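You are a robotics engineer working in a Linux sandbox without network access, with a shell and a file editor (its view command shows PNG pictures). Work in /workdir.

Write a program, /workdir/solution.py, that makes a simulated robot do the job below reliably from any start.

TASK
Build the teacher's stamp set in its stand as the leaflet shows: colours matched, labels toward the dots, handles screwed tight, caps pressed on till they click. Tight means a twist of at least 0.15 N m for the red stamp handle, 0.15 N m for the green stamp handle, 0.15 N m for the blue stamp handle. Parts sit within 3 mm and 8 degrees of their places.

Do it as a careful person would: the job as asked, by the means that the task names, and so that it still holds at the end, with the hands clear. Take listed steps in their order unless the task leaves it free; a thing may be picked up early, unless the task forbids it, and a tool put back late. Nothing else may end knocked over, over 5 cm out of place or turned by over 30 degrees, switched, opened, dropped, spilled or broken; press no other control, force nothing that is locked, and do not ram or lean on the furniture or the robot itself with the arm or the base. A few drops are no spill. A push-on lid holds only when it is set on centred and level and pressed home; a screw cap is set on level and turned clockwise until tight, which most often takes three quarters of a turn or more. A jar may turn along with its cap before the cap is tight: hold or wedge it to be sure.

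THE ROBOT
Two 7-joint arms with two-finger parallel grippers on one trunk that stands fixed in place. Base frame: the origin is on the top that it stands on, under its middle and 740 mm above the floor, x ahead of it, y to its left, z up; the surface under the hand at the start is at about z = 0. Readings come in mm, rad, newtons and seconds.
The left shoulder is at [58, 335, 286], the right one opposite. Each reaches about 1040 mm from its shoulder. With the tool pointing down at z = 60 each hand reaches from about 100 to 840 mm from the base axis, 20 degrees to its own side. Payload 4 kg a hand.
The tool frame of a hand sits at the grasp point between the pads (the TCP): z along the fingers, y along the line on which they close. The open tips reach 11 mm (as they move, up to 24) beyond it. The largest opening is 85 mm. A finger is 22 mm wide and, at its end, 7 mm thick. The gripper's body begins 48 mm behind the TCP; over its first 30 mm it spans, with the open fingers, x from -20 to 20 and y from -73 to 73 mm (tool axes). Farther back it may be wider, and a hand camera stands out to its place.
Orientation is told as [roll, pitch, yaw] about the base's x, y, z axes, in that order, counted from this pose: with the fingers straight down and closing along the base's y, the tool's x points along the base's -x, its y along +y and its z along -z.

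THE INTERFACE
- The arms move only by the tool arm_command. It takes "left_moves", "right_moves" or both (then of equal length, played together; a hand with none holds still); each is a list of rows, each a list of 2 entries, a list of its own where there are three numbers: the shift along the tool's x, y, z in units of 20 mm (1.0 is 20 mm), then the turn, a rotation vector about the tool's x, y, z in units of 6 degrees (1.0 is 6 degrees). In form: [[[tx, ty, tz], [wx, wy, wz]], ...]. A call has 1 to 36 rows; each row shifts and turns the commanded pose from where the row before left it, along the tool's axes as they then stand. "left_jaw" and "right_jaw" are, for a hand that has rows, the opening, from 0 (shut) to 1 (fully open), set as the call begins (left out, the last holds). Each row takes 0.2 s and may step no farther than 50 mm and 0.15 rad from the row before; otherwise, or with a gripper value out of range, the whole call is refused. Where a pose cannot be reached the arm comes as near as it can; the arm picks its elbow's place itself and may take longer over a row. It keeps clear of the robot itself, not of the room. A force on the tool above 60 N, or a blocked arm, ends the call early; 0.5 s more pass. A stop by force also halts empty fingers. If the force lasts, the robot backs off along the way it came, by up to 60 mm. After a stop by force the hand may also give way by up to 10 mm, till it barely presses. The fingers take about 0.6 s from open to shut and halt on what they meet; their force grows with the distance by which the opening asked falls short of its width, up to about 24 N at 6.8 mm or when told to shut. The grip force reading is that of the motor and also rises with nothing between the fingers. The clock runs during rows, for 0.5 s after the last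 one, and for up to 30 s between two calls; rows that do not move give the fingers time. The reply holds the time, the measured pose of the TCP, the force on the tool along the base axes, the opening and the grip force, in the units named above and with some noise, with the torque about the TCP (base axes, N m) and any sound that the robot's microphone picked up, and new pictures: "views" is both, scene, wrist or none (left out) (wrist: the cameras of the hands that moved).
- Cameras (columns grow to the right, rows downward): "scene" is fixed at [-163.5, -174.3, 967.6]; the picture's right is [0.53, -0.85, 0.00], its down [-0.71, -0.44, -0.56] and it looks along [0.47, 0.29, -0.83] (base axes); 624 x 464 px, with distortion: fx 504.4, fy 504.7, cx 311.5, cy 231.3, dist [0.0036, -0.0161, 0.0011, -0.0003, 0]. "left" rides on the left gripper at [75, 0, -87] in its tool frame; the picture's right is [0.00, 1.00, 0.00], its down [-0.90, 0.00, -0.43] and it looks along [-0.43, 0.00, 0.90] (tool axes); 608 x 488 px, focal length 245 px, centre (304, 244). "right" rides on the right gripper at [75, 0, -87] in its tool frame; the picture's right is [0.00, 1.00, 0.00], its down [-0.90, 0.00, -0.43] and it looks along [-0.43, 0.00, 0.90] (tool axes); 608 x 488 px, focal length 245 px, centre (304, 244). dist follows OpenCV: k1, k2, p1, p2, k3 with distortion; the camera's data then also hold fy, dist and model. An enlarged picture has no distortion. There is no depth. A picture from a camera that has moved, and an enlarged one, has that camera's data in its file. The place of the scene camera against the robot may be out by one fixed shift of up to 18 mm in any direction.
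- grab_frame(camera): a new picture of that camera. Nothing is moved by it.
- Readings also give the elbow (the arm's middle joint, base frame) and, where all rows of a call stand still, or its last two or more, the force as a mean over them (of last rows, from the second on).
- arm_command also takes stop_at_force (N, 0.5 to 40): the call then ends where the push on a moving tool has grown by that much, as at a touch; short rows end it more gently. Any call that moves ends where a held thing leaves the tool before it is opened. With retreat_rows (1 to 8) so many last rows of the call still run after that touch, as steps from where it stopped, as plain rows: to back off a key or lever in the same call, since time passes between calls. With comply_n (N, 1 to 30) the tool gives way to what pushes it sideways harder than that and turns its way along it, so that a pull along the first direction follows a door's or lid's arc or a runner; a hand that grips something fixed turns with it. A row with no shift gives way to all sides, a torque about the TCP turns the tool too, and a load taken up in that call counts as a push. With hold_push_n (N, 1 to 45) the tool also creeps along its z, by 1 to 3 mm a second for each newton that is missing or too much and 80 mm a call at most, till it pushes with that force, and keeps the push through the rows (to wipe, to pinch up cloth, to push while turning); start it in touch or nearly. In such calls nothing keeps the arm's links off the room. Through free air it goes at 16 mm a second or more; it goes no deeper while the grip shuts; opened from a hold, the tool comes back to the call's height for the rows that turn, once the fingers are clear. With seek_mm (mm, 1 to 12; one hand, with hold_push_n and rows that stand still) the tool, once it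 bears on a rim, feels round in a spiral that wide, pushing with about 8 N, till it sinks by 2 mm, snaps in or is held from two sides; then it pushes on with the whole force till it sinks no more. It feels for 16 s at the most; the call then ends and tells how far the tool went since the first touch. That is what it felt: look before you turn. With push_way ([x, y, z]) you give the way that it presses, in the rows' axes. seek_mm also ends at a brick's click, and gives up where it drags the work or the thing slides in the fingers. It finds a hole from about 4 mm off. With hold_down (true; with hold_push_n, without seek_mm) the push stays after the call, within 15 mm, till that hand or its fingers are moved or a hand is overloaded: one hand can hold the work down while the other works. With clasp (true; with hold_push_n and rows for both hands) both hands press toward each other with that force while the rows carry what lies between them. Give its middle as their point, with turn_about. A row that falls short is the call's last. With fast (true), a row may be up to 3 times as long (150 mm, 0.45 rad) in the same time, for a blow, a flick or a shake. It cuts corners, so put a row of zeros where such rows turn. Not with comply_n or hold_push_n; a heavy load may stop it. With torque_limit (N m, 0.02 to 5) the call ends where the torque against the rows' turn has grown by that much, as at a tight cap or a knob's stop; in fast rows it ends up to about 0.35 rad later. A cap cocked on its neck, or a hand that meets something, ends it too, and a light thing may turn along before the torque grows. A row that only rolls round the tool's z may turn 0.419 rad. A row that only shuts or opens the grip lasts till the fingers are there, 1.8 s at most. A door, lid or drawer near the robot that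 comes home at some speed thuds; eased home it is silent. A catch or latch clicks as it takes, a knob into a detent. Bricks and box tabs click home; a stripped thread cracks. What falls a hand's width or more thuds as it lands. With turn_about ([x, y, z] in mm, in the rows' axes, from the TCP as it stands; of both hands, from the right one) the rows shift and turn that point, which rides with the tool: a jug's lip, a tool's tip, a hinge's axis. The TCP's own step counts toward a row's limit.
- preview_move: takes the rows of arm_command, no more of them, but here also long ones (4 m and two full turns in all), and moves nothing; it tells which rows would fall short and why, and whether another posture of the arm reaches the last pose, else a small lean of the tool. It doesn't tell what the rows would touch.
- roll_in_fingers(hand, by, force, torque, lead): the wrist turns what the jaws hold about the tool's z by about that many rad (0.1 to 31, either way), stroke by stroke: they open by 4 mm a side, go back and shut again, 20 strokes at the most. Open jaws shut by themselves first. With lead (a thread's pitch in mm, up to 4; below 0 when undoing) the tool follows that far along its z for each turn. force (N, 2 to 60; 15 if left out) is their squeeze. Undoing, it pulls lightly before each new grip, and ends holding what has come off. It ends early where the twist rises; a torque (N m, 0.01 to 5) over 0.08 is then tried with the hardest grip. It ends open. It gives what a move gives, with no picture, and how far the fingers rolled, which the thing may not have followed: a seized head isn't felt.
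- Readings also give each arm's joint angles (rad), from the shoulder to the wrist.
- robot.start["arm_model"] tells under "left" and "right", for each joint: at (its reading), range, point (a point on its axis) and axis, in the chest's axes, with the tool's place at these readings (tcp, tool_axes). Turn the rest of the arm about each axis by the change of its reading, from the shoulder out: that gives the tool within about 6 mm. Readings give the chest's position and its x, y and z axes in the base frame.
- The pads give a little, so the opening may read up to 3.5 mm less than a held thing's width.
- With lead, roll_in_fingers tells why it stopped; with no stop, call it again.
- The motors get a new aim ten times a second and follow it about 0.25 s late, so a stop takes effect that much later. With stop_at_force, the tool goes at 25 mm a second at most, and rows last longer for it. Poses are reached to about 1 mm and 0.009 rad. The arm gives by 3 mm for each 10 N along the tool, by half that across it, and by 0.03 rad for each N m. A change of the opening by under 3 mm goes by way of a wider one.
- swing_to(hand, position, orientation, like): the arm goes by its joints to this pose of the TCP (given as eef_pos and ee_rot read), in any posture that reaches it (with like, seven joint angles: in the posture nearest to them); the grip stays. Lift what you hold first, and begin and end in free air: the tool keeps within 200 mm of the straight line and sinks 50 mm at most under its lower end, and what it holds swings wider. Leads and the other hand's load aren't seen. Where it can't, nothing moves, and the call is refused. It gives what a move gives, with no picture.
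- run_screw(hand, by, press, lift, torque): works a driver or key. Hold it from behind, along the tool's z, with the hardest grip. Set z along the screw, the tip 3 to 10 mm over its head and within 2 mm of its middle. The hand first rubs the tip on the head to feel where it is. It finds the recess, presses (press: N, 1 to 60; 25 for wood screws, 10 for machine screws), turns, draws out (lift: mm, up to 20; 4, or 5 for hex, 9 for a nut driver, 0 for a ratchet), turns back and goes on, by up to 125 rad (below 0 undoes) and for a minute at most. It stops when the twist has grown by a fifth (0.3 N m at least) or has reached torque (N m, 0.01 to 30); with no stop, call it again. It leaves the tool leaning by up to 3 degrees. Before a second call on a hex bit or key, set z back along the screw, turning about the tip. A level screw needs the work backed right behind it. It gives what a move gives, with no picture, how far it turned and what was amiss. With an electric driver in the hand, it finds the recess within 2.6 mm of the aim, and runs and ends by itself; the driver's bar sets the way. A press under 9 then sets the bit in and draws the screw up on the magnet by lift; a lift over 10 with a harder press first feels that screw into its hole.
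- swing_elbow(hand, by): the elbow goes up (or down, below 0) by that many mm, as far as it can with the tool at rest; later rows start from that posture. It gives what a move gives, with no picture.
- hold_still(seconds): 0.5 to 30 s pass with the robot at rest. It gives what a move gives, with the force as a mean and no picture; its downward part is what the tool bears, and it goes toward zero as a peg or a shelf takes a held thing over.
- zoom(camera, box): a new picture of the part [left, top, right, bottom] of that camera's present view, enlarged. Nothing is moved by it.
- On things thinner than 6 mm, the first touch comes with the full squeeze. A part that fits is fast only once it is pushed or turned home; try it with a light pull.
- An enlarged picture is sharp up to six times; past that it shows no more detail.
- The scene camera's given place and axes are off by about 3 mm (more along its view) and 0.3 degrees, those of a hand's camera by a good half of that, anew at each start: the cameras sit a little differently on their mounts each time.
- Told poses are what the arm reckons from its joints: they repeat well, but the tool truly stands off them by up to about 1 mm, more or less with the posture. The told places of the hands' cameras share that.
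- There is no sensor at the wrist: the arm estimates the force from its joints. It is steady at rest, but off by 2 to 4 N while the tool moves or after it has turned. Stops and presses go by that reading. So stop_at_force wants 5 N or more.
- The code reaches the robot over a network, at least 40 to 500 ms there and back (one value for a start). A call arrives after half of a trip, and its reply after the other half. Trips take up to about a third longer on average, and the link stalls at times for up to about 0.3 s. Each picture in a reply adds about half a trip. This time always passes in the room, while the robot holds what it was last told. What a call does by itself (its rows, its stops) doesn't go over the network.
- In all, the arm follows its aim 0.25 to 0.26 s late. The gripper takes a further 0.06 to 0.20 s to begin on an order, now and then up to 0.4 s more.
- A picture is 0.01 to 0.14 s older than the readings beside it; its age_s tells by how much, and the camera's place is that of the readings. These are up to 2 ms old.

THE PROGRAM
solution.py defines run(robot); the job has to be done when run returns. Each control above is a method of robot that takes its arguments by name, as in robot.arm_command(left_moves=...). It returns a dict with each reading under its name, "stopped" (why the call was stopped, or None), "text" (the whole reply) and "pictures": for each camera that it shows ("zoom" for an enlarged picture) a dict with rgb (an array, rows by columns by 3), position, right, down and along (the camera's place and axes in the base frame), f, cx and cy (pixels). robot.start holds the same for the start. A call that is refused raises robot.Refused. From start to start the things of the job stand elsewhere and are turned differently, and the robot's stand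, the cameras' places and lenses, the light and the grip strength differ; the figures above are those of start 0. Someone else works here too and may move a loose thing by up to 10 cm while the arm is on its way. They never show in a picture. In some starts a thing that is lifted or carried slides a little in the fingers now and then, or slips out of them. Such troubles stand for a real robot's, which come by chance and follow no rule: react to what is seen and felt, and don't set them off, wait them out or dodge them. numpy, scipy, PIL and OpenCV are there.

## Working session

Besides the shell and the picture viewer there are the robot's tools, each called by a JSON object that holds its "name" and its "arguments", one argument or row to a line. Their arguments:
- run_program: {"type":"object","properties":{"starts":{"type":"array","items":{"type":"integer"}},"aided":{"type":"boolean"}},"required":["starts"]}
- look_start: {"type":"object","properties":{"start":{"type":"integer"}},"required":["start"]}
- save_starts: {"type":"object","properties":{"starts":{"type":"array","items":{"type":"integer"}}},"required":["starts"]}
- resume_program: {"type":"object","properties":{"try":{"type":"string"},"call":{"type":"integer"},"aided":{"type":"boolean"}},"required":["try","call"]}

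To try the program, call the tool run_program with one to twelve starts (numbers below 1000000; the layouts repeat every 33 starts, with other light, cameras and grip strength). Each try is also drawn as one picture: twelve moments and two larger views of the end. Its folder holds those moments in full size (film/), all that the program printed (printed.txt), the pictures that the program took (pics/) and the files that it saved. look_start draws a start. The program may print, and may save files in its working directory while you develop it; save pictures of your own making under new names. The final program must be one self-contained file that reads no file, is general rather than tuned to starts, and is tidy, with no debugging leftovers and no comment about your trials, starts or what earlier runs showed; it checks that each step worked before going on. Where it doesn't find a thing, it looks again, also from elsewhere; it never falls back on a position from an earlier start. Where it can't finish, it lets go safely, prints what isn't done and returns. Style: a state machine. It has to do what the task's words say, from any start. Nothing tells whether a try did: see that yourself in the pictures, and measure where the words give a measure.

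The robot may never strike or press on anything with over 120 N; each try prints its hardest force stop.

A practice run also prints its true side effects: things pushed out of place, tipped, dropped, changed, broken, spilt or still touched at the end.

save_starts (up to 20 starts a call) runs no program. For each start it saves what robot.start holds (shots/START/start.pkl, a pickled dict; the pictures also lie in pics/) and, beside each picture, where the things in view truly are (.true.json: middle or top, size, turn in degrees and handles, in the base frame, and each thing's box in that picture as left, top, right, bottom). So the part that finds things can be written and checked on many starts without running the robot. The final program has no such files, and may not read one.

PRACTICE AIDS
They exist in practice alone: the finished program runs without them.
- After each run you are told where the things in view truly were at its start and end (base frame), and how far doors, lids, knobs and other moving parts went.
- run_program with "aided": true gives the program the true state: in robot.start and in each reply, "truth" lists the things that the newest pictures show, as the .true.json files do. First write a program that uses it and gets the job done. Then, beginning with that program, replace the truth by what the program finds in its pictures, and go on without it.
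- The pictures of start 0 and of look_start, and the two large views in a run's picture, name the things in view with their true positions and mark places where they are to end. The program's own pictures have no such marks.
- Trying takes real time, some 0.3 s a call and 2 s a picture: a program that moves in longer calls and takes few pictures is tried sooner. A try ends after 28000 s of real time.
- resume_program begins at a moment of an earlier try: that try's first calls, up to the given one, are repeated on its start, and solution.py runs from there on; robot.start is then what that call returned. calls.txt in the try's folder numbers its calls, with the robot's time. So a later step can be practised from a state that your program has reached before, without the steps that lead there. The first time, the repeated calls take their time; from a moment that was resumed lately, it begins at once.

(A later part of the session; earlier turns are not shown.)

```bash
cd /workdir; cat src/70_plan.py
```

```text
# ---------------------------------------------------------------------------------------------------- planning

CRUISE = 72.0
BACK_OFF = 45.0
MOST_LEAN = np.radians(56.0)
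MOST_MAKESHIFT_COST = 20.0
BOWS = [(0, 0, 0), (0, 0, 70), (0, 0, 150), (-110, 0, 0), (0, 110, 0), (0, -110, 0), (110, 0, 0), (0, 0, 250),
        (-110, 0, 150), (0, 110, 150), (0, -110, 150), (110, 0, 150), (0, -200, 80), (0, 200, 80), (0, 0, 330)]


def cheapest(options, extra_cost):
    """Yields costs and options from the cheapest on; the extra cost of an option is worked out only where needed."""
    heap = [(cost, n, False, option) for n, (cost, option) in enumerate(options) if np.isfinite(cost)]
    heapq.heapify(heap)
    while heap:
        cost, n, complete, option = heapq.heappop(heap)
        if complete:
            yield cost, option
        elif np.isfinite(more := extra_cost(option)):
            heapq.heappush(heap, (cost + more, n, True, option))


def hand_boxes(opening, load=None, slack=0.0, backward=0.0):
    """The room that a hand needs, also while it opens by some slack and backs off; load is points in the tool frame."""
    boxes = np.array(finger_boxes(opening + slack) + BODY_BOXES, float)
    boxes[:, 1, 2] += np.where(boxes[:, 1, 2] > -30.0, tip_reach(opening) - tip_reach(opening + slack), 0.0)
    boxes[0, 0, 1], boxes[4, 1, 1] = opening / 2, -opening / 2
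    boxes[boxes[:, 1, 2] < 0.0] += [[-4.0], [4.0]]
    boxes[:, 0, 2] -= backward
    return boxes if load is None else np.vstack([boxes, [[load.min(axis=0), load.max(axis=0)]]])


def lowest(T, boxes):
    return T[2, 3] + np.minimum(boxes[:, 0] * T[2, :3], boxes[:, 1] * T[2, :3]).sum(axis=1).min()


def gap_to_line(obstacles, start, end):
    offsets, line = obstacles[:, :3] - start, end - start
    share = np.clip(offsets @ line / (line @ line), 0.0, 1.0)
    return (np.linalg.norm(offsets - share[:, None] * line, axis=1) - obstacles[:, 3]).min(initial=1000.0)


def forearm_room(wrist, elbow, obstacles):
    return gap_to_line(obstacles[obstacles[:, 2] > 50.0], wrist, elbow) - LINK_RADIUS - 4.0


def room(arm, T, boxes, obstacles):
    """The least gap between obstacles and a hand with its wrist and forearm, the elbow being raised."""
    local = apply(inverse(T), obstacles[:, :3])
    reach = obstacles[:, 3:] + 30.0
    near = ((local > boxes[:, 0].min(axis=0) - reach) & (local < boxes[:, 1].max(axis=0) + reach)).all(axis=1)
    out = np.maximum(boxes[:, 0] - local[near, None], local[near, None] - boxes[:, 1])
    gaps = np.linalg.norm(np.maximum(out, 0.0), axis=2) + np.minimum(out.max(axis=2), 0.0) - obstacles[near, 3:]
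    wrist = arm.wrist_of(T)
    return min([gaps.min(initial=30.0)] + [forearm_room(wrist, end, obstacles)
                                           for end in (T[:3, 3] - 170.0 * T[:3, 2], arm.elbow_of(T))])


def crowding(free, least, ample):
    """The cost of a gap."""
    return np.inf if free < least else 1.5 * max(0.0, ample - free) / ample


class Planner:
    """Chooses ways, viewpoints, grasps and places that the arms reach and that keep clear of everything."""

    def __init__(self, world, arms):
        self.world, self.arms = world, arms
        self.rests = {}
        self.chance = np.random.default_rng(1)

    def other(self, arm):
        return self.arms[1 - self.arms.index(arm)]

    def own_body(self, arm, as_it_stands=False):
        """The robot itself as an obstacle for an arm, with the other arm at rest or as it stands."""
        other = self.other(arm)
        T = other.pose if as_it_stands else self.rests[other]
        wrist, elbow = other.wrist_of(T), other.elbow_of(T)
        limbs = [rod(other.shoulder, elbow, 62.0), rod(elbow, wrist, 60.0), rod(wrist, T[:3, 3], 60.0),
                 balls(apply(T, [(75, 0, -110), (0, 45, -50), (0, -45, -50)]), 50.0)]
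        columns = [rod(each.shoulder * [1, 1, 0], each.shoulder + 10.0 * UP, LINK_RADIUS + 5.0) for each in self.arms]
        return np.vstack([MAST] + limbs + columns)

    def surroundings(self, arm, as_it_stands=False):
        return np.vstack([self.world.obstacles(), self.own_body(arm, as_it_stands)])

    def over_table(self, arm, T):
        """Whether the table goes on beyond a station, so that no wall is near."""
        outward = (T[1, 3] - arm.shoulder[1]) * arm.inward < 0.0
        return self.world.is_table(T[:3, 3] + ([0.0, -140.0 * arm.inward, 0.0] if outward else [140.0, 0.0, 0.0]), 90.0)

    def awkwardness(self, arm, T):
        """The cost of reaching out over the table's rim, where a wall may be, or close by the mast."""
        inside, wrist = self.world.inside_rim, arm.wrist_of(T)
        overhang = max(0.0, 60.0 - inside(wrist), 20.0 - inside(apply(T, arm.camera.mount[:3, 3])))
        return overhang / 30.0 + max(0.0, 70.0 - forearm_room(wrist, arm.elbow_of(T), MAST)) / 35.0

    def choose_rests(self):
        for arm in self.arms:
            stations = [arm.station(np.radians(bearing), 390.0, 380.0, -np.pi / 2) for bearing in (-45, -25, -5, 10)]
            self.rests[arm] = next((T for T in stations if self.over_table(arm, T)), stations[-1])

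    def lifted(self, T, boxes):
        """A pose raised above all loose things, and near the stand above the parts in it."""
        world, floor = self.world, CRUISE
        if world.placed and world.on_stand(T[:3, 3], 130.0):
            floor = max(part.kind.seat + part.kind.points[:, 2].max() for part in world.placed) + 12.0
        return shifted(T, UP * max(0.0, max(floor, CRUISE) - lowest(T, boxes)))

    def route(self, arm, goal, load=None, onward=()):
        """A clear way to a goal from which the arm can go on through some poses, or None."""
        boxes = hand_boxes(arm.opening, load)
        obstacles = self.surroundings(arm, as_it_stands=True)
        start = self.lifted(arm.aim, boxes)
        least = min([14.0] + [room(arm, T, boxes, obstacles) - 3.0 for T in (start, goal)])
        previews = 0
        for bow in BOWS:
            path = [start] + [self.lifted(T, boxes) for T in arm.sweep(start, goal, np.array(bow, float))[:-1]] + [goal]
            if all(room(arm, T, boxes, obstacles) >= least for T in path):
                if arm.in_reach(path + list(onward)):
                    return path
                previews += 1
                if previews == 3:
                    break
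        return None

    def steady_steps(self, arm, path):
        """For how many poses of a path the elbow stays high, clear of things, and off the walls beside the table."""
        obstacles = self.surroundings(arm, as_it_stands=True)
        for count, (T, elbow) in enumerate(zip(path, arm.chain.elbows(arm.joints, path))):
            walled = (arm.shoulder[1] - elbow[1]) * arm.inward > 20.0 and self.world.inside_rim(elbow) < 40.0
            risky = walled or forearm_room(arm.wrist_of(T), elbow, obstacles) < 40.0
            if np.linalg.norm(elbow - arm.elbow_of(T)) > (45.0 if risky else 150.0):
                return count
        return len(path)

    def viewpoints(self, point, arms, slant, whim, wish=lambda arm, T: 0.0):
        """Arms and poses that show a point, at a slant (a tangent) from the tool's axis toward the fingers."""
        boxes, obstacles = hand_boxes(FULL_OPENING), {arm: self.surroundings(arm) for arm in arms}
        leans = [np.zeros(3)] + [size * np.array([np.cos(a), np.sin(a), 0.0])
                                 for size in (0.3, 0.6, 0.85) for a in np.arange(8) * np.pi / 4]
        options = []
        for arm, distance, lean, twist in itertools.product(arms, (230.0, 310.0, 410.0), leans, np.linspace(-2.1, 2.1, 9)):
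            cost = distance / 130.0 + 2.5 * np.linalg.norm(lean) + 0.1 * abs(twist) + self.chance.uniform(0.0, whim)
            options.append((cost + 0.15 * abs(twist - arm.present_twist()), (arm, distance, lean, twist)))

        def placed(arm, distance, lean, twist):
            T = arm.joined(point + (distance - 87.0) * turn(lean) @ UP, lean, twist)
            offset = arm.camera.mount[:3, 3] + distance * np.array([-slant, 0.0, 1.0])
            return pose(point - T[:3, :3] @ offset, T[:3, :3])

        def extra_cost(option):
            arm, T = option[0], placed(*option)
            cost = wish(arm, T) + self.awkwardness(arm, T) + sum(arm.strain(corner) for corner in triangle(T)) / 3
            if not np.isfinite(cost) or self.lifted(T, boxes)[2, 3] > T[2, 3]:
                return np.inf
            eye = apply(T, arm.camera.mount[:3, 3])
            sight = gap_to_line(obstacles[arm], eye, point + 70.0 * unit(eye - point))
            free = min(room(arm, corner, boxes, obstacles[arm]) for corner in triangle(T))
            return cost + crowding(free, 10.0, 25.0) + crowding(sight, 15.0, 45.0)

        return ((option[0], placed(*option)) for _, option in cheapest(options, extra_cost))

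    def fitting(self, arm, part, frame, width):
        """The cost and the pose in which an arm best sets a part into its place; frame is the tool in the part."""
        boxes, obstacles = hand_boxes(width, slack=8.0), self.surroundings(arm)
        obstacles = obstacles[obstacles[:, 2] > STAND_TOP + 10.0]
        options = []
        for k in range(part.kind.turns):
            goal = part.place(self.world.stand) @ pose(rotation=yawed(2 * np.pi * k / part.kind.turns))
            T = goal @ frame
            cost = arm.strain(T) + arm.strain(shifted(T, 100.0 * UP)) + 0.1 * abs(arm.split(T)[1])
            options.append((cost + self.awkwardness(arm, T), goal))
        return next(cheapest(options, lambda goal: crowding(room(arm, goal @ frame, boxes, obstacles), 0.0, 8.0)),
                    (np.inf, None))

    def spots(self, arm, part, grip):
        """Poses on the bare table for a held part, those first from which it is best taken again."""
        world, kind = self.world, part.kind
        free = world.table & ~world.on_stand(MAP, 10.0)
        for hint in world.hints:
            free &= np.linalg.norm(MAP[..., :2] - hint.point[:2], axis=-1) > 30.0
        radii = ndimage.distance_transform_edt(ndimage.binary_closing(free))[::3, ::3] * MAP_CELL
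        place, tool_up = part.place(world.stand)[:3, 3], -grip[2, :3]
        side = unit(tool_up * [1, 1, 0]) if kind.round else np.sign(tool_up) * np.eye(3)[np.abs(tool_up[:2]).argmax()]
        ups = [UP] if tool_up[2] > np.cos(MOST_LEAN + 0.1) else [side]
        options = []
        for spot, radius in zip(MAP[::3, ::3][radii > 35.0], radii[radii > 35.0]):
            cost = max(0.0, 70.0 - radius) / 30.0 + np.linalg.norm(spot - place) / 300.0 + max(0.0, 200.0 - spot[0]) / 80.0
            for up, yaw in itertools.product(ups, np.arange(12) * np.pi / 6):
                options.append((cost + self.chance.uniform(0.0, 2.0), (spot, yawed(yaw) @ turn(swing(up, UP)))))
        clutter = world.edges[world.edges[:, 2] > 6.0]
        grasping, boxes = Grasping(self, part, clutter), hand_boxes(arm.opening, slack=12.0, backward=BACK_OFF)

        def placed(spot, rotation):
            return pose(spot - (rotation @ kind.middle) * [1, 1, 0] - UP * (kind.points @ rotation[2]).min(), rotation)

        def extra_cost(option):
            T = placed(*option) @ inverse(grip)
            cost = arm.strain(T) + arm.strain(shifted(T, 90.0 * UP)) + 0.2 * gap(T, arm.pose)[1]
            if np.isfinite(cost):
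                cost += self.awkwardness(arm, T) + crowding(room(arm, T, boxes, grasping.obstacles[arm]), 3.0, 15.0)
            return cost

        rated = []
        for cost, option in itertools.islice(cheapest(options, extra_cost), 60):
            next_cost, _ = next(grasping.grasps(placed(*option), arm, 0.0, coarse=True), (20.0, None))
            rated.append((0.5 * cost + next_cost, placed(*option)))
        return [P for _, P in sorted(rated, key=lambda result: result[0])]


@dataclass(eq=False)
class Grasp:
    arm: Arm
    frame: np.ndarray  # the tool's pose in the part's frame
    width: float
    slack: float       # how much wider the fingers open
    azimuth: float = None
    pitch: float = None
    skew: np.ndarray = field(default_factory=pose)  # how far from square to the part the fingers come


class Grasping:
    """Rates the ways to take a part from among some clutter."""

    def __init__(self, planner, part, clutter):
        self.planner, self.part = planner, part
        self.things = np.vstack([planner.world.obstacles(), balls(clutter, 0.0)])
        self.obstacles = {arm: np.vstack([self.things, planner.own_body(arm)]) for arm in planner.arms}
        self.fittings = {}

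    def options(self, P, active, whim, coarse):
        kind, planner = self.part.kind, self.planner
        azimuths = np.arange(4) * np.pi / 2
        if kind.round:
            azimuths = np.arctan2(P[2, 1], P[2, 0]) + (azimuths if coarse else np.arange(24) * np.pi / 12)
        shies = (0.0, 2.0) if kind is DIE else (0.0, 2.0, 4.0)
        manners = [(shies[-1], 0.0, 14.0)] if coarse else list(itertools.product(shies, (0.0, -6.0, 6.0), (14.0, 7.0)))
        for azimuth, pitch in itertools.product(azimuths, np.radians(np.arange(-135, 136, 15))):
            rotation = (P @ kind.held_at(azimuth, pitch))[:3, :3]
            lean = np.arccos(np.clip(-rotation[2, 2], -1.0, 1.0))
            if lean < MOST_LEAN and abs(rotation[2, 1]) < 0.6:
                regrasps = np.ceil(abs(pitch) / (2 * MOST_LEAN) + 0.5) if abs(pitch) > 0.01 else 0.0
                cost = 1.5 * lean + 2.0 * abs(rotation[2, 1]) + 4.0 * regrasps + (abs(pitch) if regrasps == 1 else 0.0)
                for arm, (shy, aside, slack) in itertools.product(planner.arms, manners):
                    extra = 0.25 * shy + 0.15 * abs(aside) + 0.4 * (slack < 10.0) + 0.3 * (arm is not active)
                    yield (cost + extra + planner.chance.uniform(0.0, whim),
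                           Grasp(arm, kind.held_at(azimuth, pitch, shy, aside), kind.width(azimuth), slack, azimuth, pitch))

    def ground(self, P):
        """The height of what the part lies on."""
        return max(0.0, apply(P, self.part.kind.points)[:, 2].min()) if abs(np.sin(2 * tilt_of(P))) < 0.2 else 0.0

    def approach(self, P, grasp):
        """The tool's pose at a grasp, and the one above it from which it comes."""
        T = P @ grasp.skew @ grasp.frame
        return T, self.planner.lifted(backed(T, BACK_OFF), hand_boxes(grasp.width, slack=grasp.slack))

    def free(self, P, grasp, obstacles):
        return min(room(grasp.arm, T, hand_boxes(grasp.width, slack=grasp.slack, backward=backward), obstacles)
                   for T, backward in zip(self.approach(P, grasp), (BACK_OFF, 0.0)))

    def extra_cost(self, P, grasp):
        planner, kind, arm = self.planner, self.part.kind, grasp.arm
        T, high = self.approach(P, grasp)
        cost = arm.strain(T) + arm.strain(high)
        if not np.isfinite(cost) or lowest(T, hand_boxes(grasp.width, slack=grasp.slack)) < self.ground(P) + 1.5:
            return np.inf
        free = self.free(P, grasp, self.obstacles[arm])
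        cost += crowding(free, -4.0, 9.0) + (free < 0.5) * (9.0 - 2.0 * free) + planner.awkwardness(arm, T)
        if np.isfinite(cost) and abs(grasp.pitch) < 0.01:
            key = arm, 0.0 if kind.round else grasp.azimuth
            if key not in self.fittings:
                self.fittings[key] = planner.fitting(arm, self.part, grasp.frame, grasp.width)[0]
            cost += min(self.fittings[key], 4.0)
        return cost

    def grasps(self, P, active, whim, coarse=False):
        """Costs and grasps of the part at a pose, the best first: those that set it in at once come before the others."""
        given = set()
        for cost, grasp in cheapest(self.options(P, active, whim, coarse), lambda grasp: self.extra_cost(P, grasp)):
            if (grasp.arm, grasp.azimuth, grasp.pitch) not in given:
                given.add((grasp.arm, grasp.azimuth, grasp.pitch))
                yield cost, grasp

    def pinch(self, P, arm, lean_x, lean_y, twist, aside, bite):
        """The grasp of a tool that stands any way, on the sides or the ends of the part that are squarest to it."""
        kind = self.part.kind
        rotation = P[:3, :3].T @ arm.joined(P[:3, 3], np.array([lean_x, lean_y, 0.0]), twist)[:3, :3]
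        closing = rotation[:, 1]
        faces = np.array([UP, unit(closing * [1, 1, 0])]) if kind.round else np.eye(3)
        square = max(np.vstack([faces, -faces]), key=closing.dot)
        centre = UP * (kind.points[:, 2].max() / 2 if square[2] else kind.girth)
        skew, width = pose(centre, turn(swing(square, closing))) @ pose(-centre), np.ptp(kind.points @ square)
        frame = inverse(skew) @ pose(centre, rotation) @ pose([aside, 0.0, bite - tip_reach(width)])
        return Grasp(arm, frame, width, np.ptp(kind.points @ closing) - width + 7.0, skew=skew)

    def makeshift(self, P, arm):
        """The cost and the grasp, if need be askew or by the ends, that best gets the part out of a tight spot."""
        planner, ground = self.planner, self.ground(P)
        body, margin = planner.own_body(arm), planner.chance.uniform(-2.0, 6.0)

        def cost(x):
            grasp = self.pinch(P, arm, *x)
            (T, high), skew = self.approach(P, grasp), gap(grasp.skew, pose())[1]
            bite = x[4] - grasp.width / 2 * abs(grasp.skew[:3, :3] @ grasp.frame[:3, 2] @ grasp.frame[:3, 1])
            faults = [np.hypot(*x[:2]) - MOST_LEAN - 0.08, abs(T[2, 1]) - 0.35, skew - 0.33, -0.05 * bite,
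                      0.05 * (ground + 1.5 - lowest(T, hand_boxes(grasp.width, slack=grasp.slack))),
                      min(arm.strain(T) + arm.strain(high), 6.0) - 5.0]
            if max(faults) > 0.0:
                return 200.0 + np.maximum(faults, 0.0).sum()
            return (6.0 * skew + 0.4 * max(0.0, 5.0 - bite) + 0.1 * abs(x[3]) + 0.5 * arm.strain(T) + planner.awkwardness(arm, T)
                    + 0.5 * max(0.0, 6.0 - self.free(P, grasp, self.things)) + 2.0 * max(0.0, margin - self.free(P, grasp, body)))

        best = differential_evolution(cost, [(-1.1, 1.1), (-1.1, 1.1), (-2.6, 2.6), (-7.0, 7.0), (0.0, 10.0)], "rand1bin",
                                      maxiter=60, popsize=16, mutation=(0.3, 0.8), recombination=0.9, seed=planner.chance, polish=False)
        return best.fun, self.pinch(P, arm, *best.x)

    def choices(self, P, active, failed):
        """The grasps to try in turn, after so many have failed."""
        if failed % 4 < 3:
            yield from (grasp for _, grasp in itertools.islice(self.grasps(P, active, 0.8 * failed), 16))
        makeshifts = sorted((self.makeshift(P, arm) for arm in self.planner.arms), key=lambda result: result[0])
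        yield from (grasp for cost, grasp in makeshifts if cost < MOST_MAKESHIFT_COST)


def triangle(T):
    """Three poses around one, for stereo."""
    return [T @ pose(offset) for offset in ((-36.0, 0.0, 0.0), (22.0, -34.0, 0.0), (22.0, 34.0, 0.0))]
```

```bash
cd /workdir; cat src/80_job.py
```

```text
# ----------------------------------------------------------------------------------------------------- the job

STEPS = [Part(colour, kind) for kind in (DIE, MOUNT, HANDLE, CAP) for colour in ("blue", "green", "red")]
STEPS.append(Part("purple", PAD))
STATIONS = [(10, 380.0, 1), (55, 380.0, -1)]  # bearing in degrees, radius, and looking outward (1) or inward (-1)
FAR_STATIONS = [(10, 590.0, -1), (-35, 380.0, -1)]
SURVEY_HEIGHT = 345.0
TOUCH = 7.0
TIGHT = 0.3
PECKS = [np.zeros(3)] + [yawed(k * np.pi / 3) @ [1.9, 0.0, 0.0] for k in (0, 3, 1, 4, 2, 5)]
LEAST_THREAD = 12.0  # rad; a handle that sticks sooner sits askew
MOST_SURVEYS = 3     # for each part
MOST_ATTEMPTS = 20


class Job:
    """The state machine. Each state is a method that gives the next state, or None at the end."""

    def __init__(self, robot):
        self.robot = robot
        self.arms = [Arm(robot, "right"), Arm(robot, "left")]
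        self.world = World()
        self.planner = Planner(self.world, self.arms)
        self.arm = None      # the arm at work
        self.part = None     # the part at hand
        self.lying = None    # its pose where it was found
        self.unread = False  # whether it is a mount whose label has yet to be found
        self.up = UP         # the way that its top pointed when it was last let go
        self.clutter = None  # points of the things around it
        self.grip = None     # its pose in the tool frame while it is held
        self.goal = None     # the pose that it is to take in the stand
        self.fastened = []   # the handles that went tight and the caps that clicked
        self.doubts = []
        self.tries = Counter()

    def run(self):
        state = self.survey
        while state:
            try:
                state = state()
            except self.robot.Refused as refusal:
                self.doubts.append(f"the robot refused a call ({refusal})")
                state = self.report if state == self.finish else self.finish

    # Moves and looks that the states share

    def count(self, what):
        """Counts a try at something for the part at hand. Gives how many went before."""
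        self.tries[self.part, what] += 1
        return self.tries[self.part, what] - 1

    def load(self):
        return None if self.grip is None else apply(self.grip, self.part.kind.points)

    def held(self):
        return self.arm.pose @ self.grip

    def travel(self, goal, onward=()):
        """Goes by a clear way to a pose from which some more can be reached; raises the elbow where it would sag."""
        arm, path = self.arm, self.planner.route(self.arm, goal, self.load(), onward)
        while path:
            steady = max(self.planner.steady_steps(arm, path + list(onward)), 2)
            if not arm.move(path[:steady], still=1):
                return False
            if steady < len(path) + len(onward):
                arm.raise_elbow()
            path = path[steady:]
        return path is not None

    def rest(self):
        if self.travel(self.planner.rests[self.arm]) and self.arm.wound > 1.0:
            self.arm.unwind()

    def use(self, arm):
        """Sends the other arm to rest before an arm begins."""
        if self.arm not in (None, arm):
            self.rest()
        self.arm = arm

    def withdraw(self, rise=0.0):
        """Up by some mm, back along the fingers, and up out of everything; where the mast bars that, away from it."""
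        arm = self.arm
        outward, boxes, paths = unit(arm.aim[:3, 3] * [1, 1, 0]), hand_boxes(arm.opening, self.load()), []
        for up, out in ((rise, 0.0), (0.0, 0.0), (0.0, 25.0), (0.0, 70.0)):
            low = shifted(backed(arm.aim, BACK_OFF), up * UP + out * outward)
            paths.append([shifted(arm.aim, up * UP), low, self.planner.lifted(low, boxes)])
        arm.move(next((path for path in paths if arm.in_reach(path)), paths[1]), still=1)

    def let_go(self):
        self.arm.set_fingers(min(self.arm.opening + 10.0, FULL_OPENING))
        self.grip = None
        self.withdraw()

    def visit(self, point, slant, whim, wish=lambda arm, T: 0.0, onward=lambda T: [T]):
        """Goes where an empty hand sees a point. Gives the poses that it can go on through, or None."""
        def cost(arm, T):
            return 0.6 * (arm is not self.arm) + wish(arm, T)

        for arm, T in itertools.islice(self.planner.viewpoints(point, self.arms, slant, whim, cost), 8):
            self.use(arm)
            if self.travel(onward(T)[0], onward(T)[1:]):
                arm.set_fingers(FULL_OPENING)
                return onward(T)
        return None

    def stereo(self, poses, at=None, reach=0.0):
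        views = [self.arm.look(at, reach)]
        for T in poses[1:]:
            self.arm.move([T], still=1)
            views.append(self.arm.look(at, reach))
        return views

    def covers(self, view, stand):
        """What hides the stand: the parts in it and the one in the hand."""
        held = [] if self.grip is None else [apply(view.tool, 1.1 * self.load())]
        return self.world.placed_solids(stand) + held

    def seek_stand(self, views, middle, reach):
        """Seeks the stand within a reach of a point. False if no turn of it fits clearly best."""
        results = [fit_stand(views, guess, self.covers, (9.0, 6.0, 4.0)) for guess in guess_stands(views, middle, reach)]
        (stand, best), (_, second) = sorted(results, key=lambda result: -result[1])[:2]
        if best > max(0.5, second + 0.08):
            self.world.stand = stand
        return best > max(0.5, second + 0.08)

    def track_stand(self, view):
        """Measures the stand closely, and seeks it nearby if it was moved. False if it isn't found."""
        world = self.world
        for least in (0.85, 0.7):
            stand, share = fit_stand([view], world.stand, self.covers, (7.0, 4.0, 2.0, 1.5), give=1.5)
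            if share > least:
                world.stand = stand
                return True
            if not self.seek_stand([view], world.stand[:2, 3], 170.0):
                break
        return False

    def measure_grip(self):
        """Measures how the part lies between the fingers. False if the picture doesn't show it clearly."""
        view = self.arm.look(apply(self.held(), self.part.kind.middle), 44.0)
        T, share = trace_held(view, self.part, view.tool @ self.grip)
        if share > 0.55:
            self.grip = inverse(view.tool) @ T
        return share > 0.55

    def sits_straight(self):
        """Whether the part is so held that nearly upright fingers can set it in."""
        kind = self.part.kind
        tips = lowest(inverse(self.grip), np.array(finger_boxes(self.arm.opening))) - (kind.waist - kind.bite)
        return self.grip[2, 2] < -np.cos(0.14) and abs(apply(self.grip, kind.waist * UP)[0]) < 9.0 and tips > -1.8

    def lost(self):
        """Whether the part has left the fingers; if so, it is to be sought below them."""
        arm = self.arm
        if arm.opening > np.ptp(self.load()[:, 1]) - 7.0:
            return False
        self.world.expect(self.part, arm.pose[:3, 3] * [1, 1, 0] + 12.0 * UP)
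        self.grip = None
        self.withdraw()
        return True

    def lower(self, T, depth):
        """Lowers the held part to just above a pose of the tool, then feels on down by some mm at most."""
        arm = self.arm
        if arm.move([T], stop_at_force=TOUCH):
            aside = (T[:3, 3] - arm.pose[:3, 3]) * [1, 1, 0]
            arm.move([shifted(arm.aim, aside - 2.0 * UP), shifted(arm.aim, aside - depth * UP)], step=3.0, stop_at_force=TOUCH)

    def look_at_label(self, part, T, whim):
        """Looks at a long side of a mount at a pose. Gives the side of its label, or 0."""
        middle = apply(T, MOUNT.middle)

        def frontal(arm, tool):
            return 12.0 * max(0.0, 0.4 - abs(unit(apply(tool, arm.camera.mount[:3, 3]) - middle) @ T[:3, 1]))

        if not self.visit(middle, 0.5, whim, frontal):
            return 0
        view = self.arm.look(middle, 45.0)
        T, share = retrace(view, part, T)
        return label_side(view, part, T) if share > 0.5 else 0

    def seen_in_place(self, part):
        """Whether pictures from where the hand is, or from elsewhere, show a part in its place."""
        world, kind = self.world, part.kind
        for look in range(4):
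            middle = apply(part.place(world.stand), kind.middle)
            near = np.linalg.norm((self.arm.pose[:3, 3] - middle)[:2]) < 40.0 and not look
            if near or self.visit(middle, 0.3, 1.5 * look):
                self.arm.set_fingers(FULL_OPENING)
                if self.track_stand(self.arm.look()):
                    place = part.place(world.stand)
                    view = self.arm.look(apply(place, kind.middle), 48.0)
                    T, share = trace([view], part, place, [1.5, 1.5, 0.2, 1e-5, 1e-5, 0.05], (3.0, 1.5, 0.8),
                                     sunk=max(0.0, STAND_TOP - kind.seat))
                    distance, angle = gap(T, place)
                    if share > 0.5 and distance < 2.5 and (kind.round or angle < 0.12):
                        return True
        return False

    # States

    def survey(self):
        """Looks over the whole table for the stand, the obstacles and the parts."""
        world, planner = self.world, self.planner
        before = self.tries["survey"]
        self.tries["survey"] += 1
        if self.count("survey") == MOST_SURVEYS:
            return self.finish
        world.hints = []
        if not before:
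            for arm in self.arms:
                arm.move([shifted(arm.aim, UP * max(0.0, SURVEY_HEIGHT - arm.aim[2, 3]))])
                planner.rests[arm] = arm.station(np.radians(10), 380.0, SURVEY_HEIGHT, 0.0)
            for self.arm in self.arms:
                self.rest()
        views, twist = [], (np.pi / 2, -np.pi / 2, 0.0, 0.8)[before % 4]
        for arm in self.arms[::-1]:
            for bearing, radius, way in STATIONS + FAR_STATIONS:
                T = arm.station(np.radians(bearing), radius, SURVEY_HEIGHT, way * twist)
                if (bearing, radius, way) in STATIONS or planner.over_table(arm, T):
                    self.use(arm)
                    if self.travel(triangle(T)[0], triangle(T)[1:]):
                        arm.set_fingers(FULL_OPENING)
                        station = self.stereo(triangle(T))
                        arm.camera.tables += [table_colour(view.rgb) for view in station]
                        world.add_station(station)
                        views.append(station[0])
        planner.choose_rests()
        for self.arm in self.arms:
            self.rest()
        if not views or not self.seek_stand(views, (400.0, 0.0), 560.0):
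            return self.survey
        return self.find if self.part else self.calibrate

    def calibrate(self):
        """Rolls each hand above the stand, to learn where its camera truly sits."""
        world = self.world
        for arm in self.arms[::-1]:
            self.use(arm)
            views, obstacles = [], self.planner.surroundings(arm)
            for twist, height in ((-2.0, 230.0), (-0.7, 170.0), (0.7, 230.0), (2.0, 170.0)):
                poses = [arm.joined(world.stand[:3, 3] + (height + more) * UP, np.zeros(3), arm.inward * twist)
                         for more in (0, 60, 120)]
                clear = [T for T in poses
                         if np.isfinite(arm.strain(T)) and room(arm, T, hand_boxes(FULL_OPENING), obstacles) > 15.0]
                if clear and self.travel(clear[0]):
                    views.append(arm.look())
            if len(views) >= 3:
                stand, share = fit_stand(views, world.stand, self.covers, (9.0, 6.0, 4.0, 3.0, 2.0, 1.5), camera=arm.camera)
                if share > 0.65:
                    world.stand = stand
                else:
                    arm.camera.fix = np.eye(4)
        return self.next_part

    def next_part(self):
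        left = [part for part in STEPS if part not in self.world.placed]
        self.part, self.up = left[0] if left else None, UP
        return self.find if left else self.inspect

    def find(self):
        """Looks closely at the likeliest place of the part, and measures it and what lies around it."""
        world, part = self.world, self.part
        hint = world.best_hint(part)
        if hint is None:
            return self.survey
        hint.visits += 1
        if self.arm.wound > 1.6:
            self.rest()
        place = part.place(world.stand)[:3, 3]

        def handiness(arm, _):
            strains = [arm.strain(arm.joined(point + 30.0 * UP, np.zeros(3), 0.0)) for point in (hint.point, place)]
            return min(strains[0], 2.0) + 0.5 * min(strains[1], 2.0) + np.linalg.norm(hint.point - arm.shoulder) / 400.0

        poses = self.visit(hint.point, 0.25 if part.kind is HANDLE else 0.1, 1.5 * (hint.visits - 1), handiness, triangle)
        if poses is None:
            return self.find
        views = self.stereo(poses, hint.point, 100.0)
        best = world.best_sighting(views, part, self.up)
        if best is None:
            hint.kind = None if hint.kind is part.kind else hint.kind
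            world.add_hints(self.arm.look())
            return self.find
        if best.share < 0.7 and self.count("faint") % 3 < 2:
            return self.find
        best.hint.visits = 0
        self.lying = settled(views, part, best.pose, best.share)
        pixels, points = edge_points(views, 135.0)
        own = views[0].drawn([apply(self.lying, solid) for solid in part.kind.solids], 7)
        self.clutter = thinned(points[~own[pixels[:, 1], pixels[:, 0]] & (points[:, 2] > 2.5)], 3.0, 6)
        if self.count("pick") == MOST_ATTEMPTS:
            return self.finish
        self.unread = part.kind is MOUNT
        return self.read_label if self.unread and tilt_of(self.lying) < 0.8 else self.pick

    def read_label(self):
        """Puts the label on the -y side of the mount's frame, as in the stand's; an unread one is moved elsewhere first."""
        side = self.look_at_label(self.part, self.lying, 1.5 * self.tries[self.part, "unread label"])
        if side > 0:
            self.lying = self.lying @ pose(rotation=yawed(np.pi))
        self.unread = not side
        return self.pick if side or self.count("unread label") % 2 else self.find

    def pick(self):
        """Takes the part up."""
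        part = self.part
        grasping = Grasping(self.planner, part, self.clutter)
        for grasp in grasping.choices(self.lying, self.arm, self.tries[part, "failed pick"]):
            self.use(grasp.arm)
            self.arm.set_fingers(grasp.width + grasp.slack)
            T, high = grasping.approach(self.lying, grasp)
            if self.travel(high, [backed(T, BACK_OFF), T]):
                break
        else:
            self.count("failed pick")
            return self.find
        arm, middle = self.arm, apply(self.lying, part.kind.middle)
        now, share = retrace(arm.look(middle, 50.0), part, self.lying)
        if share < 0.5:
            self.count("failed pick")
            return self.find
        T = shifted(T, (apply(now, part.kind.middle) - middle) * [1, 1, 0.5])
        arm.move([backed(T, BACK_OFF)], still=2)
        arm.move([T], stop_at_force=TOUCH)
        if gap(arm.pose, T)[0] < 3.5:
            arm.set_fingers(0.0)
            if -4.5 < arm.opening - grasp.width < (2.5 if grasp.pitch is not None else grasp.slack - 4.5):
                self.world.take(part, middle)
                self.grip = inverse(grasp.frame)
                self.withdraw(14.0)
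                return self.check_grip
            arm.set_fingers(grasp.width + grasp.slack)
        self.withdraw()
        self.count("failed pick")
        return self.find

    def check_grip(self):
        if self.lost():
            return self.find
        self.measure_grip()
        return self.carry if self.sits_straight() and not self.unread else self.set_down

    def set_down(self):
        """Puts the held part on the bare table, to take it again in a better way."""
        arm, part = self.arm, self.part
        for spot in self.planner.spots(arm, part, self.grip)[:24] + [self.lying]:
            T = spot @ inverse(self.grip)
            high = self.planner.lifted(T, hand_boxes(arm.opening, self.load()))
            arrived = self.travel(high, [T, backed(T, BACK_OFF)])
            if self.lost():
                return self.find
            if arrived:
                break
        else:
            return self.finish
        self.measure_grip()
        T = spot @ inverse(self.grip)
        arm.move([pose([*T[:2, 3], arm.aim[2, 3]], T[:3, :3])])
        self.lower(shifted(T, 6.0 * UP), 16.0)
        self.world.expect(part, apply(self.held(), part.kind.middle))
        self.up = self.held()[:3, 2]
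        self.let_go()
        return self.audit if self.tries.pop((part, "misfit"), 0) else self.find

    def audit(self):
        """Where a part would not go into its place, checks the loose part that it was to go on."""
        beneath = [part for part in self.world.placed if part.colour == self.part.colour]
        if not beneath or beneath[-1] in self.fastened:
            return self.find
        self.part = beneath[-1]
        self.world.placed.remove(self.part)
        return self.verify

    def carry(self):
        """Brings the part above its place, and measures the stand and the grip there."""
        arm, part, world, planner = self.arm, self.part, self.world, self.planner
        before = self.count("carry") % 5
        _, goal = planner.fitting(arm, part, inverse(self.grip), arm.opening)
        if goal is None or before == 4:
            return self.set_down
        T, local, stand = goal @ inverse(self.grip), inverse(world.stand) @ goal, world.stand
        boxes, hovers = hand_boxes(arm.opening, self.load()), [(-35.0, 75.0), (-50.0, 110.0), (0.0, 95.0), (25.0, 150.0)]
        for aside, rise in hovers[before:] + hovers[:before]:
            hover = planner.lifted(shifted(T @ pose([aside, 0.0, 0.0]), rise * UP), boxes)
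            clear = room(arm, hover, boxes, planner.surroundings(arm)) > 10.0
            arrived = clear and self.travel(hover, [shifted(T, rise * UP), T])
            if self.lost():
                return self.find
            if arrived:
                break
        else:
            return self.set_down
        if not self.track_stand(arm.look()) or gap(stand, world.stand)[0] > 10.0 or not self.measure_grip():
            return self.carry
        self.goal = world.stand @ local
        return self.set_in if self.sits_straight() else self.set_down

    def set_in(self):
        """Lowers the part into its place. On a rim it feels round; a cap would drag the stamp, so it is tried beside."""
        arm, kind = self.arm, self.part.kind
        T = shifted(self.goal @ inverse(self.grip), UP * (kind.entry + 6.0 - kind.seat))
        arm.heard = []
        arm.move([pose([*T[:2, 3], arm.aim[2, 3]], T[:3, :3])])

        def height():
            return self.held()[2, 3] - self.world.stand[2, 3]

        for offset in PECKS if kind is CAP else PECKS[:2]:
            if self.lost():
                return self.find
            self.lower(shifted(T, offset), kind.entry + 12.0 - kind.rest)
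            if kind.rest - 3.0 < height() < kind.entry + 3.0:
                arm.move(still=5, hold_push_n=6.0)
            if kind is CAP and arm.heard_click():
                return self.press
            if kind.rest + 2.5 < height() < kind.entry + 3.0 and kind is not CAP:
                arm.move(still=5, hold_push_n=9.0, seek_mm=3.0)
            if not kind.entry - 2.5 < height() < kind.entry + 3.0:
                break
            arm.move([shifted(arm.aim, 12.0 * UP)])
        if self.lost():
            return self.find
        if not kind.seat - 2.5 < height() < (kind.entry - 1.5 if kind is HANDLE else kind.rest + 2.5):
            self.count("misfit")
            self.withdraw(14.0)
            return self.carry
        return self.screw if kind is HANDLE else self.press if kind is CAP else self.release

    def screw(self):
        """Turns the handle down its stud until it is tight."""
        arm = self.arm
        foot = apply(arm.pose, self.grip[:3, 3] * [1, 0, 1])
        arm.set_fingers(arm.opening + 10.0)
        self.grip = None
        height = self.world.stand[2, 3] + HANDLE.rest + HANDLE.held_at(0.0, 0.0)[2, 3]
        arm.move([arm.joined([*foot[:2], height], np.zeros(3), arm.present_twist())], still=1)
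        rolled = 0.0
        for _ in range(4):
            rolled += arm.roll(24.0, force=20.0, torque=TIGHT, lead=1.0)
            if arm.stopped or rolled > 36.0:
                break
        if "twist" not in arm.stopped or rolled < LEAST_THREAD:
            return self.unscrew
        self.fastened.append(self.part)
        self.withdraw()
        return self.verify

    def unscrew(self):
        """Takes a handle that did not go tight off its stud again."""
        arm = self.arm
        arm.roll(-24.0, force=20.0, lead=-1.0)
        arm.set_fingers(0.0)
        self.grip = inverse(HANDLE.held_at(0.0, 0.0))
        self.count("misfit")
        self.withdraw(14.0)
        return self.check_grip

    def press(self):
        """Pushes the cap on until it clicks: between the fingers, and failing that with their tips."""
        arm = self.arm
        for push in (16.0, 22.0):
            if not arm.heard_click():
                arm.move(still=6, hold_push_n=push)
        top = apply(self.held(), CAP.points[:, 2].max() * UP)
        self.let_go()
        if not arm.heard_click():
            T = arm.joined([*top[:2], self.goal[2, 3] + 12.0 + tip_reach(0.0)], np.zeros(3), arm.present_twist())
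            arm.move([shifted(T, 30.0 * UP)], opening=0.0, still=4)
            self.lower(shifted(T, 8.0 * UP), 14.0)
            arm.move(still=8, hold_push_n=28.0)
            self.withdraw()
        if arm.heard_click():
            self.fastened.append(self.part)
        return self.verify

    def release(self):
        self.let_go()
        return self.verify

    def verify(self):
        """Checks in pictures that the part is in its place, and a mount's label toward its dot."""
        world, part = self.world, self.part
        world.placed.append(part)
        good = self.seen_in_place(part)
        if good and part.kind is MOUNT:
            sides = (self.look_at_label(part, part.place(world.stand), 1.5 * look) for look in range(3))
            good = next((side for side in sides if side), -1) < 0
        if not good and part not in self.fastened:
            world.placed.remove(part)
            world.expect(part, apply(part.place(world.stand), part.kind.middle))
        return self.next_part

    def inspect(self):
        """Looks once more at the top of each stamp."""
        for cap in (part for part in STEPS if part.kind is CAP):
            if cap not in self.fastened:
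                self.doubts.append(f"the {cap} did not click")
            if not self.seen_in_place(cap):
                self.doubts.append(f"the {cap.colour} stamp is not seen upright in its pocket")
        return self.finish

    def finish(self):
        """Sets down what is still held, and takes the hand clear."""
        if self.grip is not None:
            self.lower(self.arm.aim, 400.0)
            self.let_go()
        if self.arm:
            self.rest()
        return self.report

    def report(self):
        undone = [f"the {part} is not in its place" for part in STEPS if part not in self.world.placed] + self.doubts
        print("Not done: " + "; ".join(undone) + "." if undone else "The stamp set is built.")


def run(robot):
    Job(robot).run()
```

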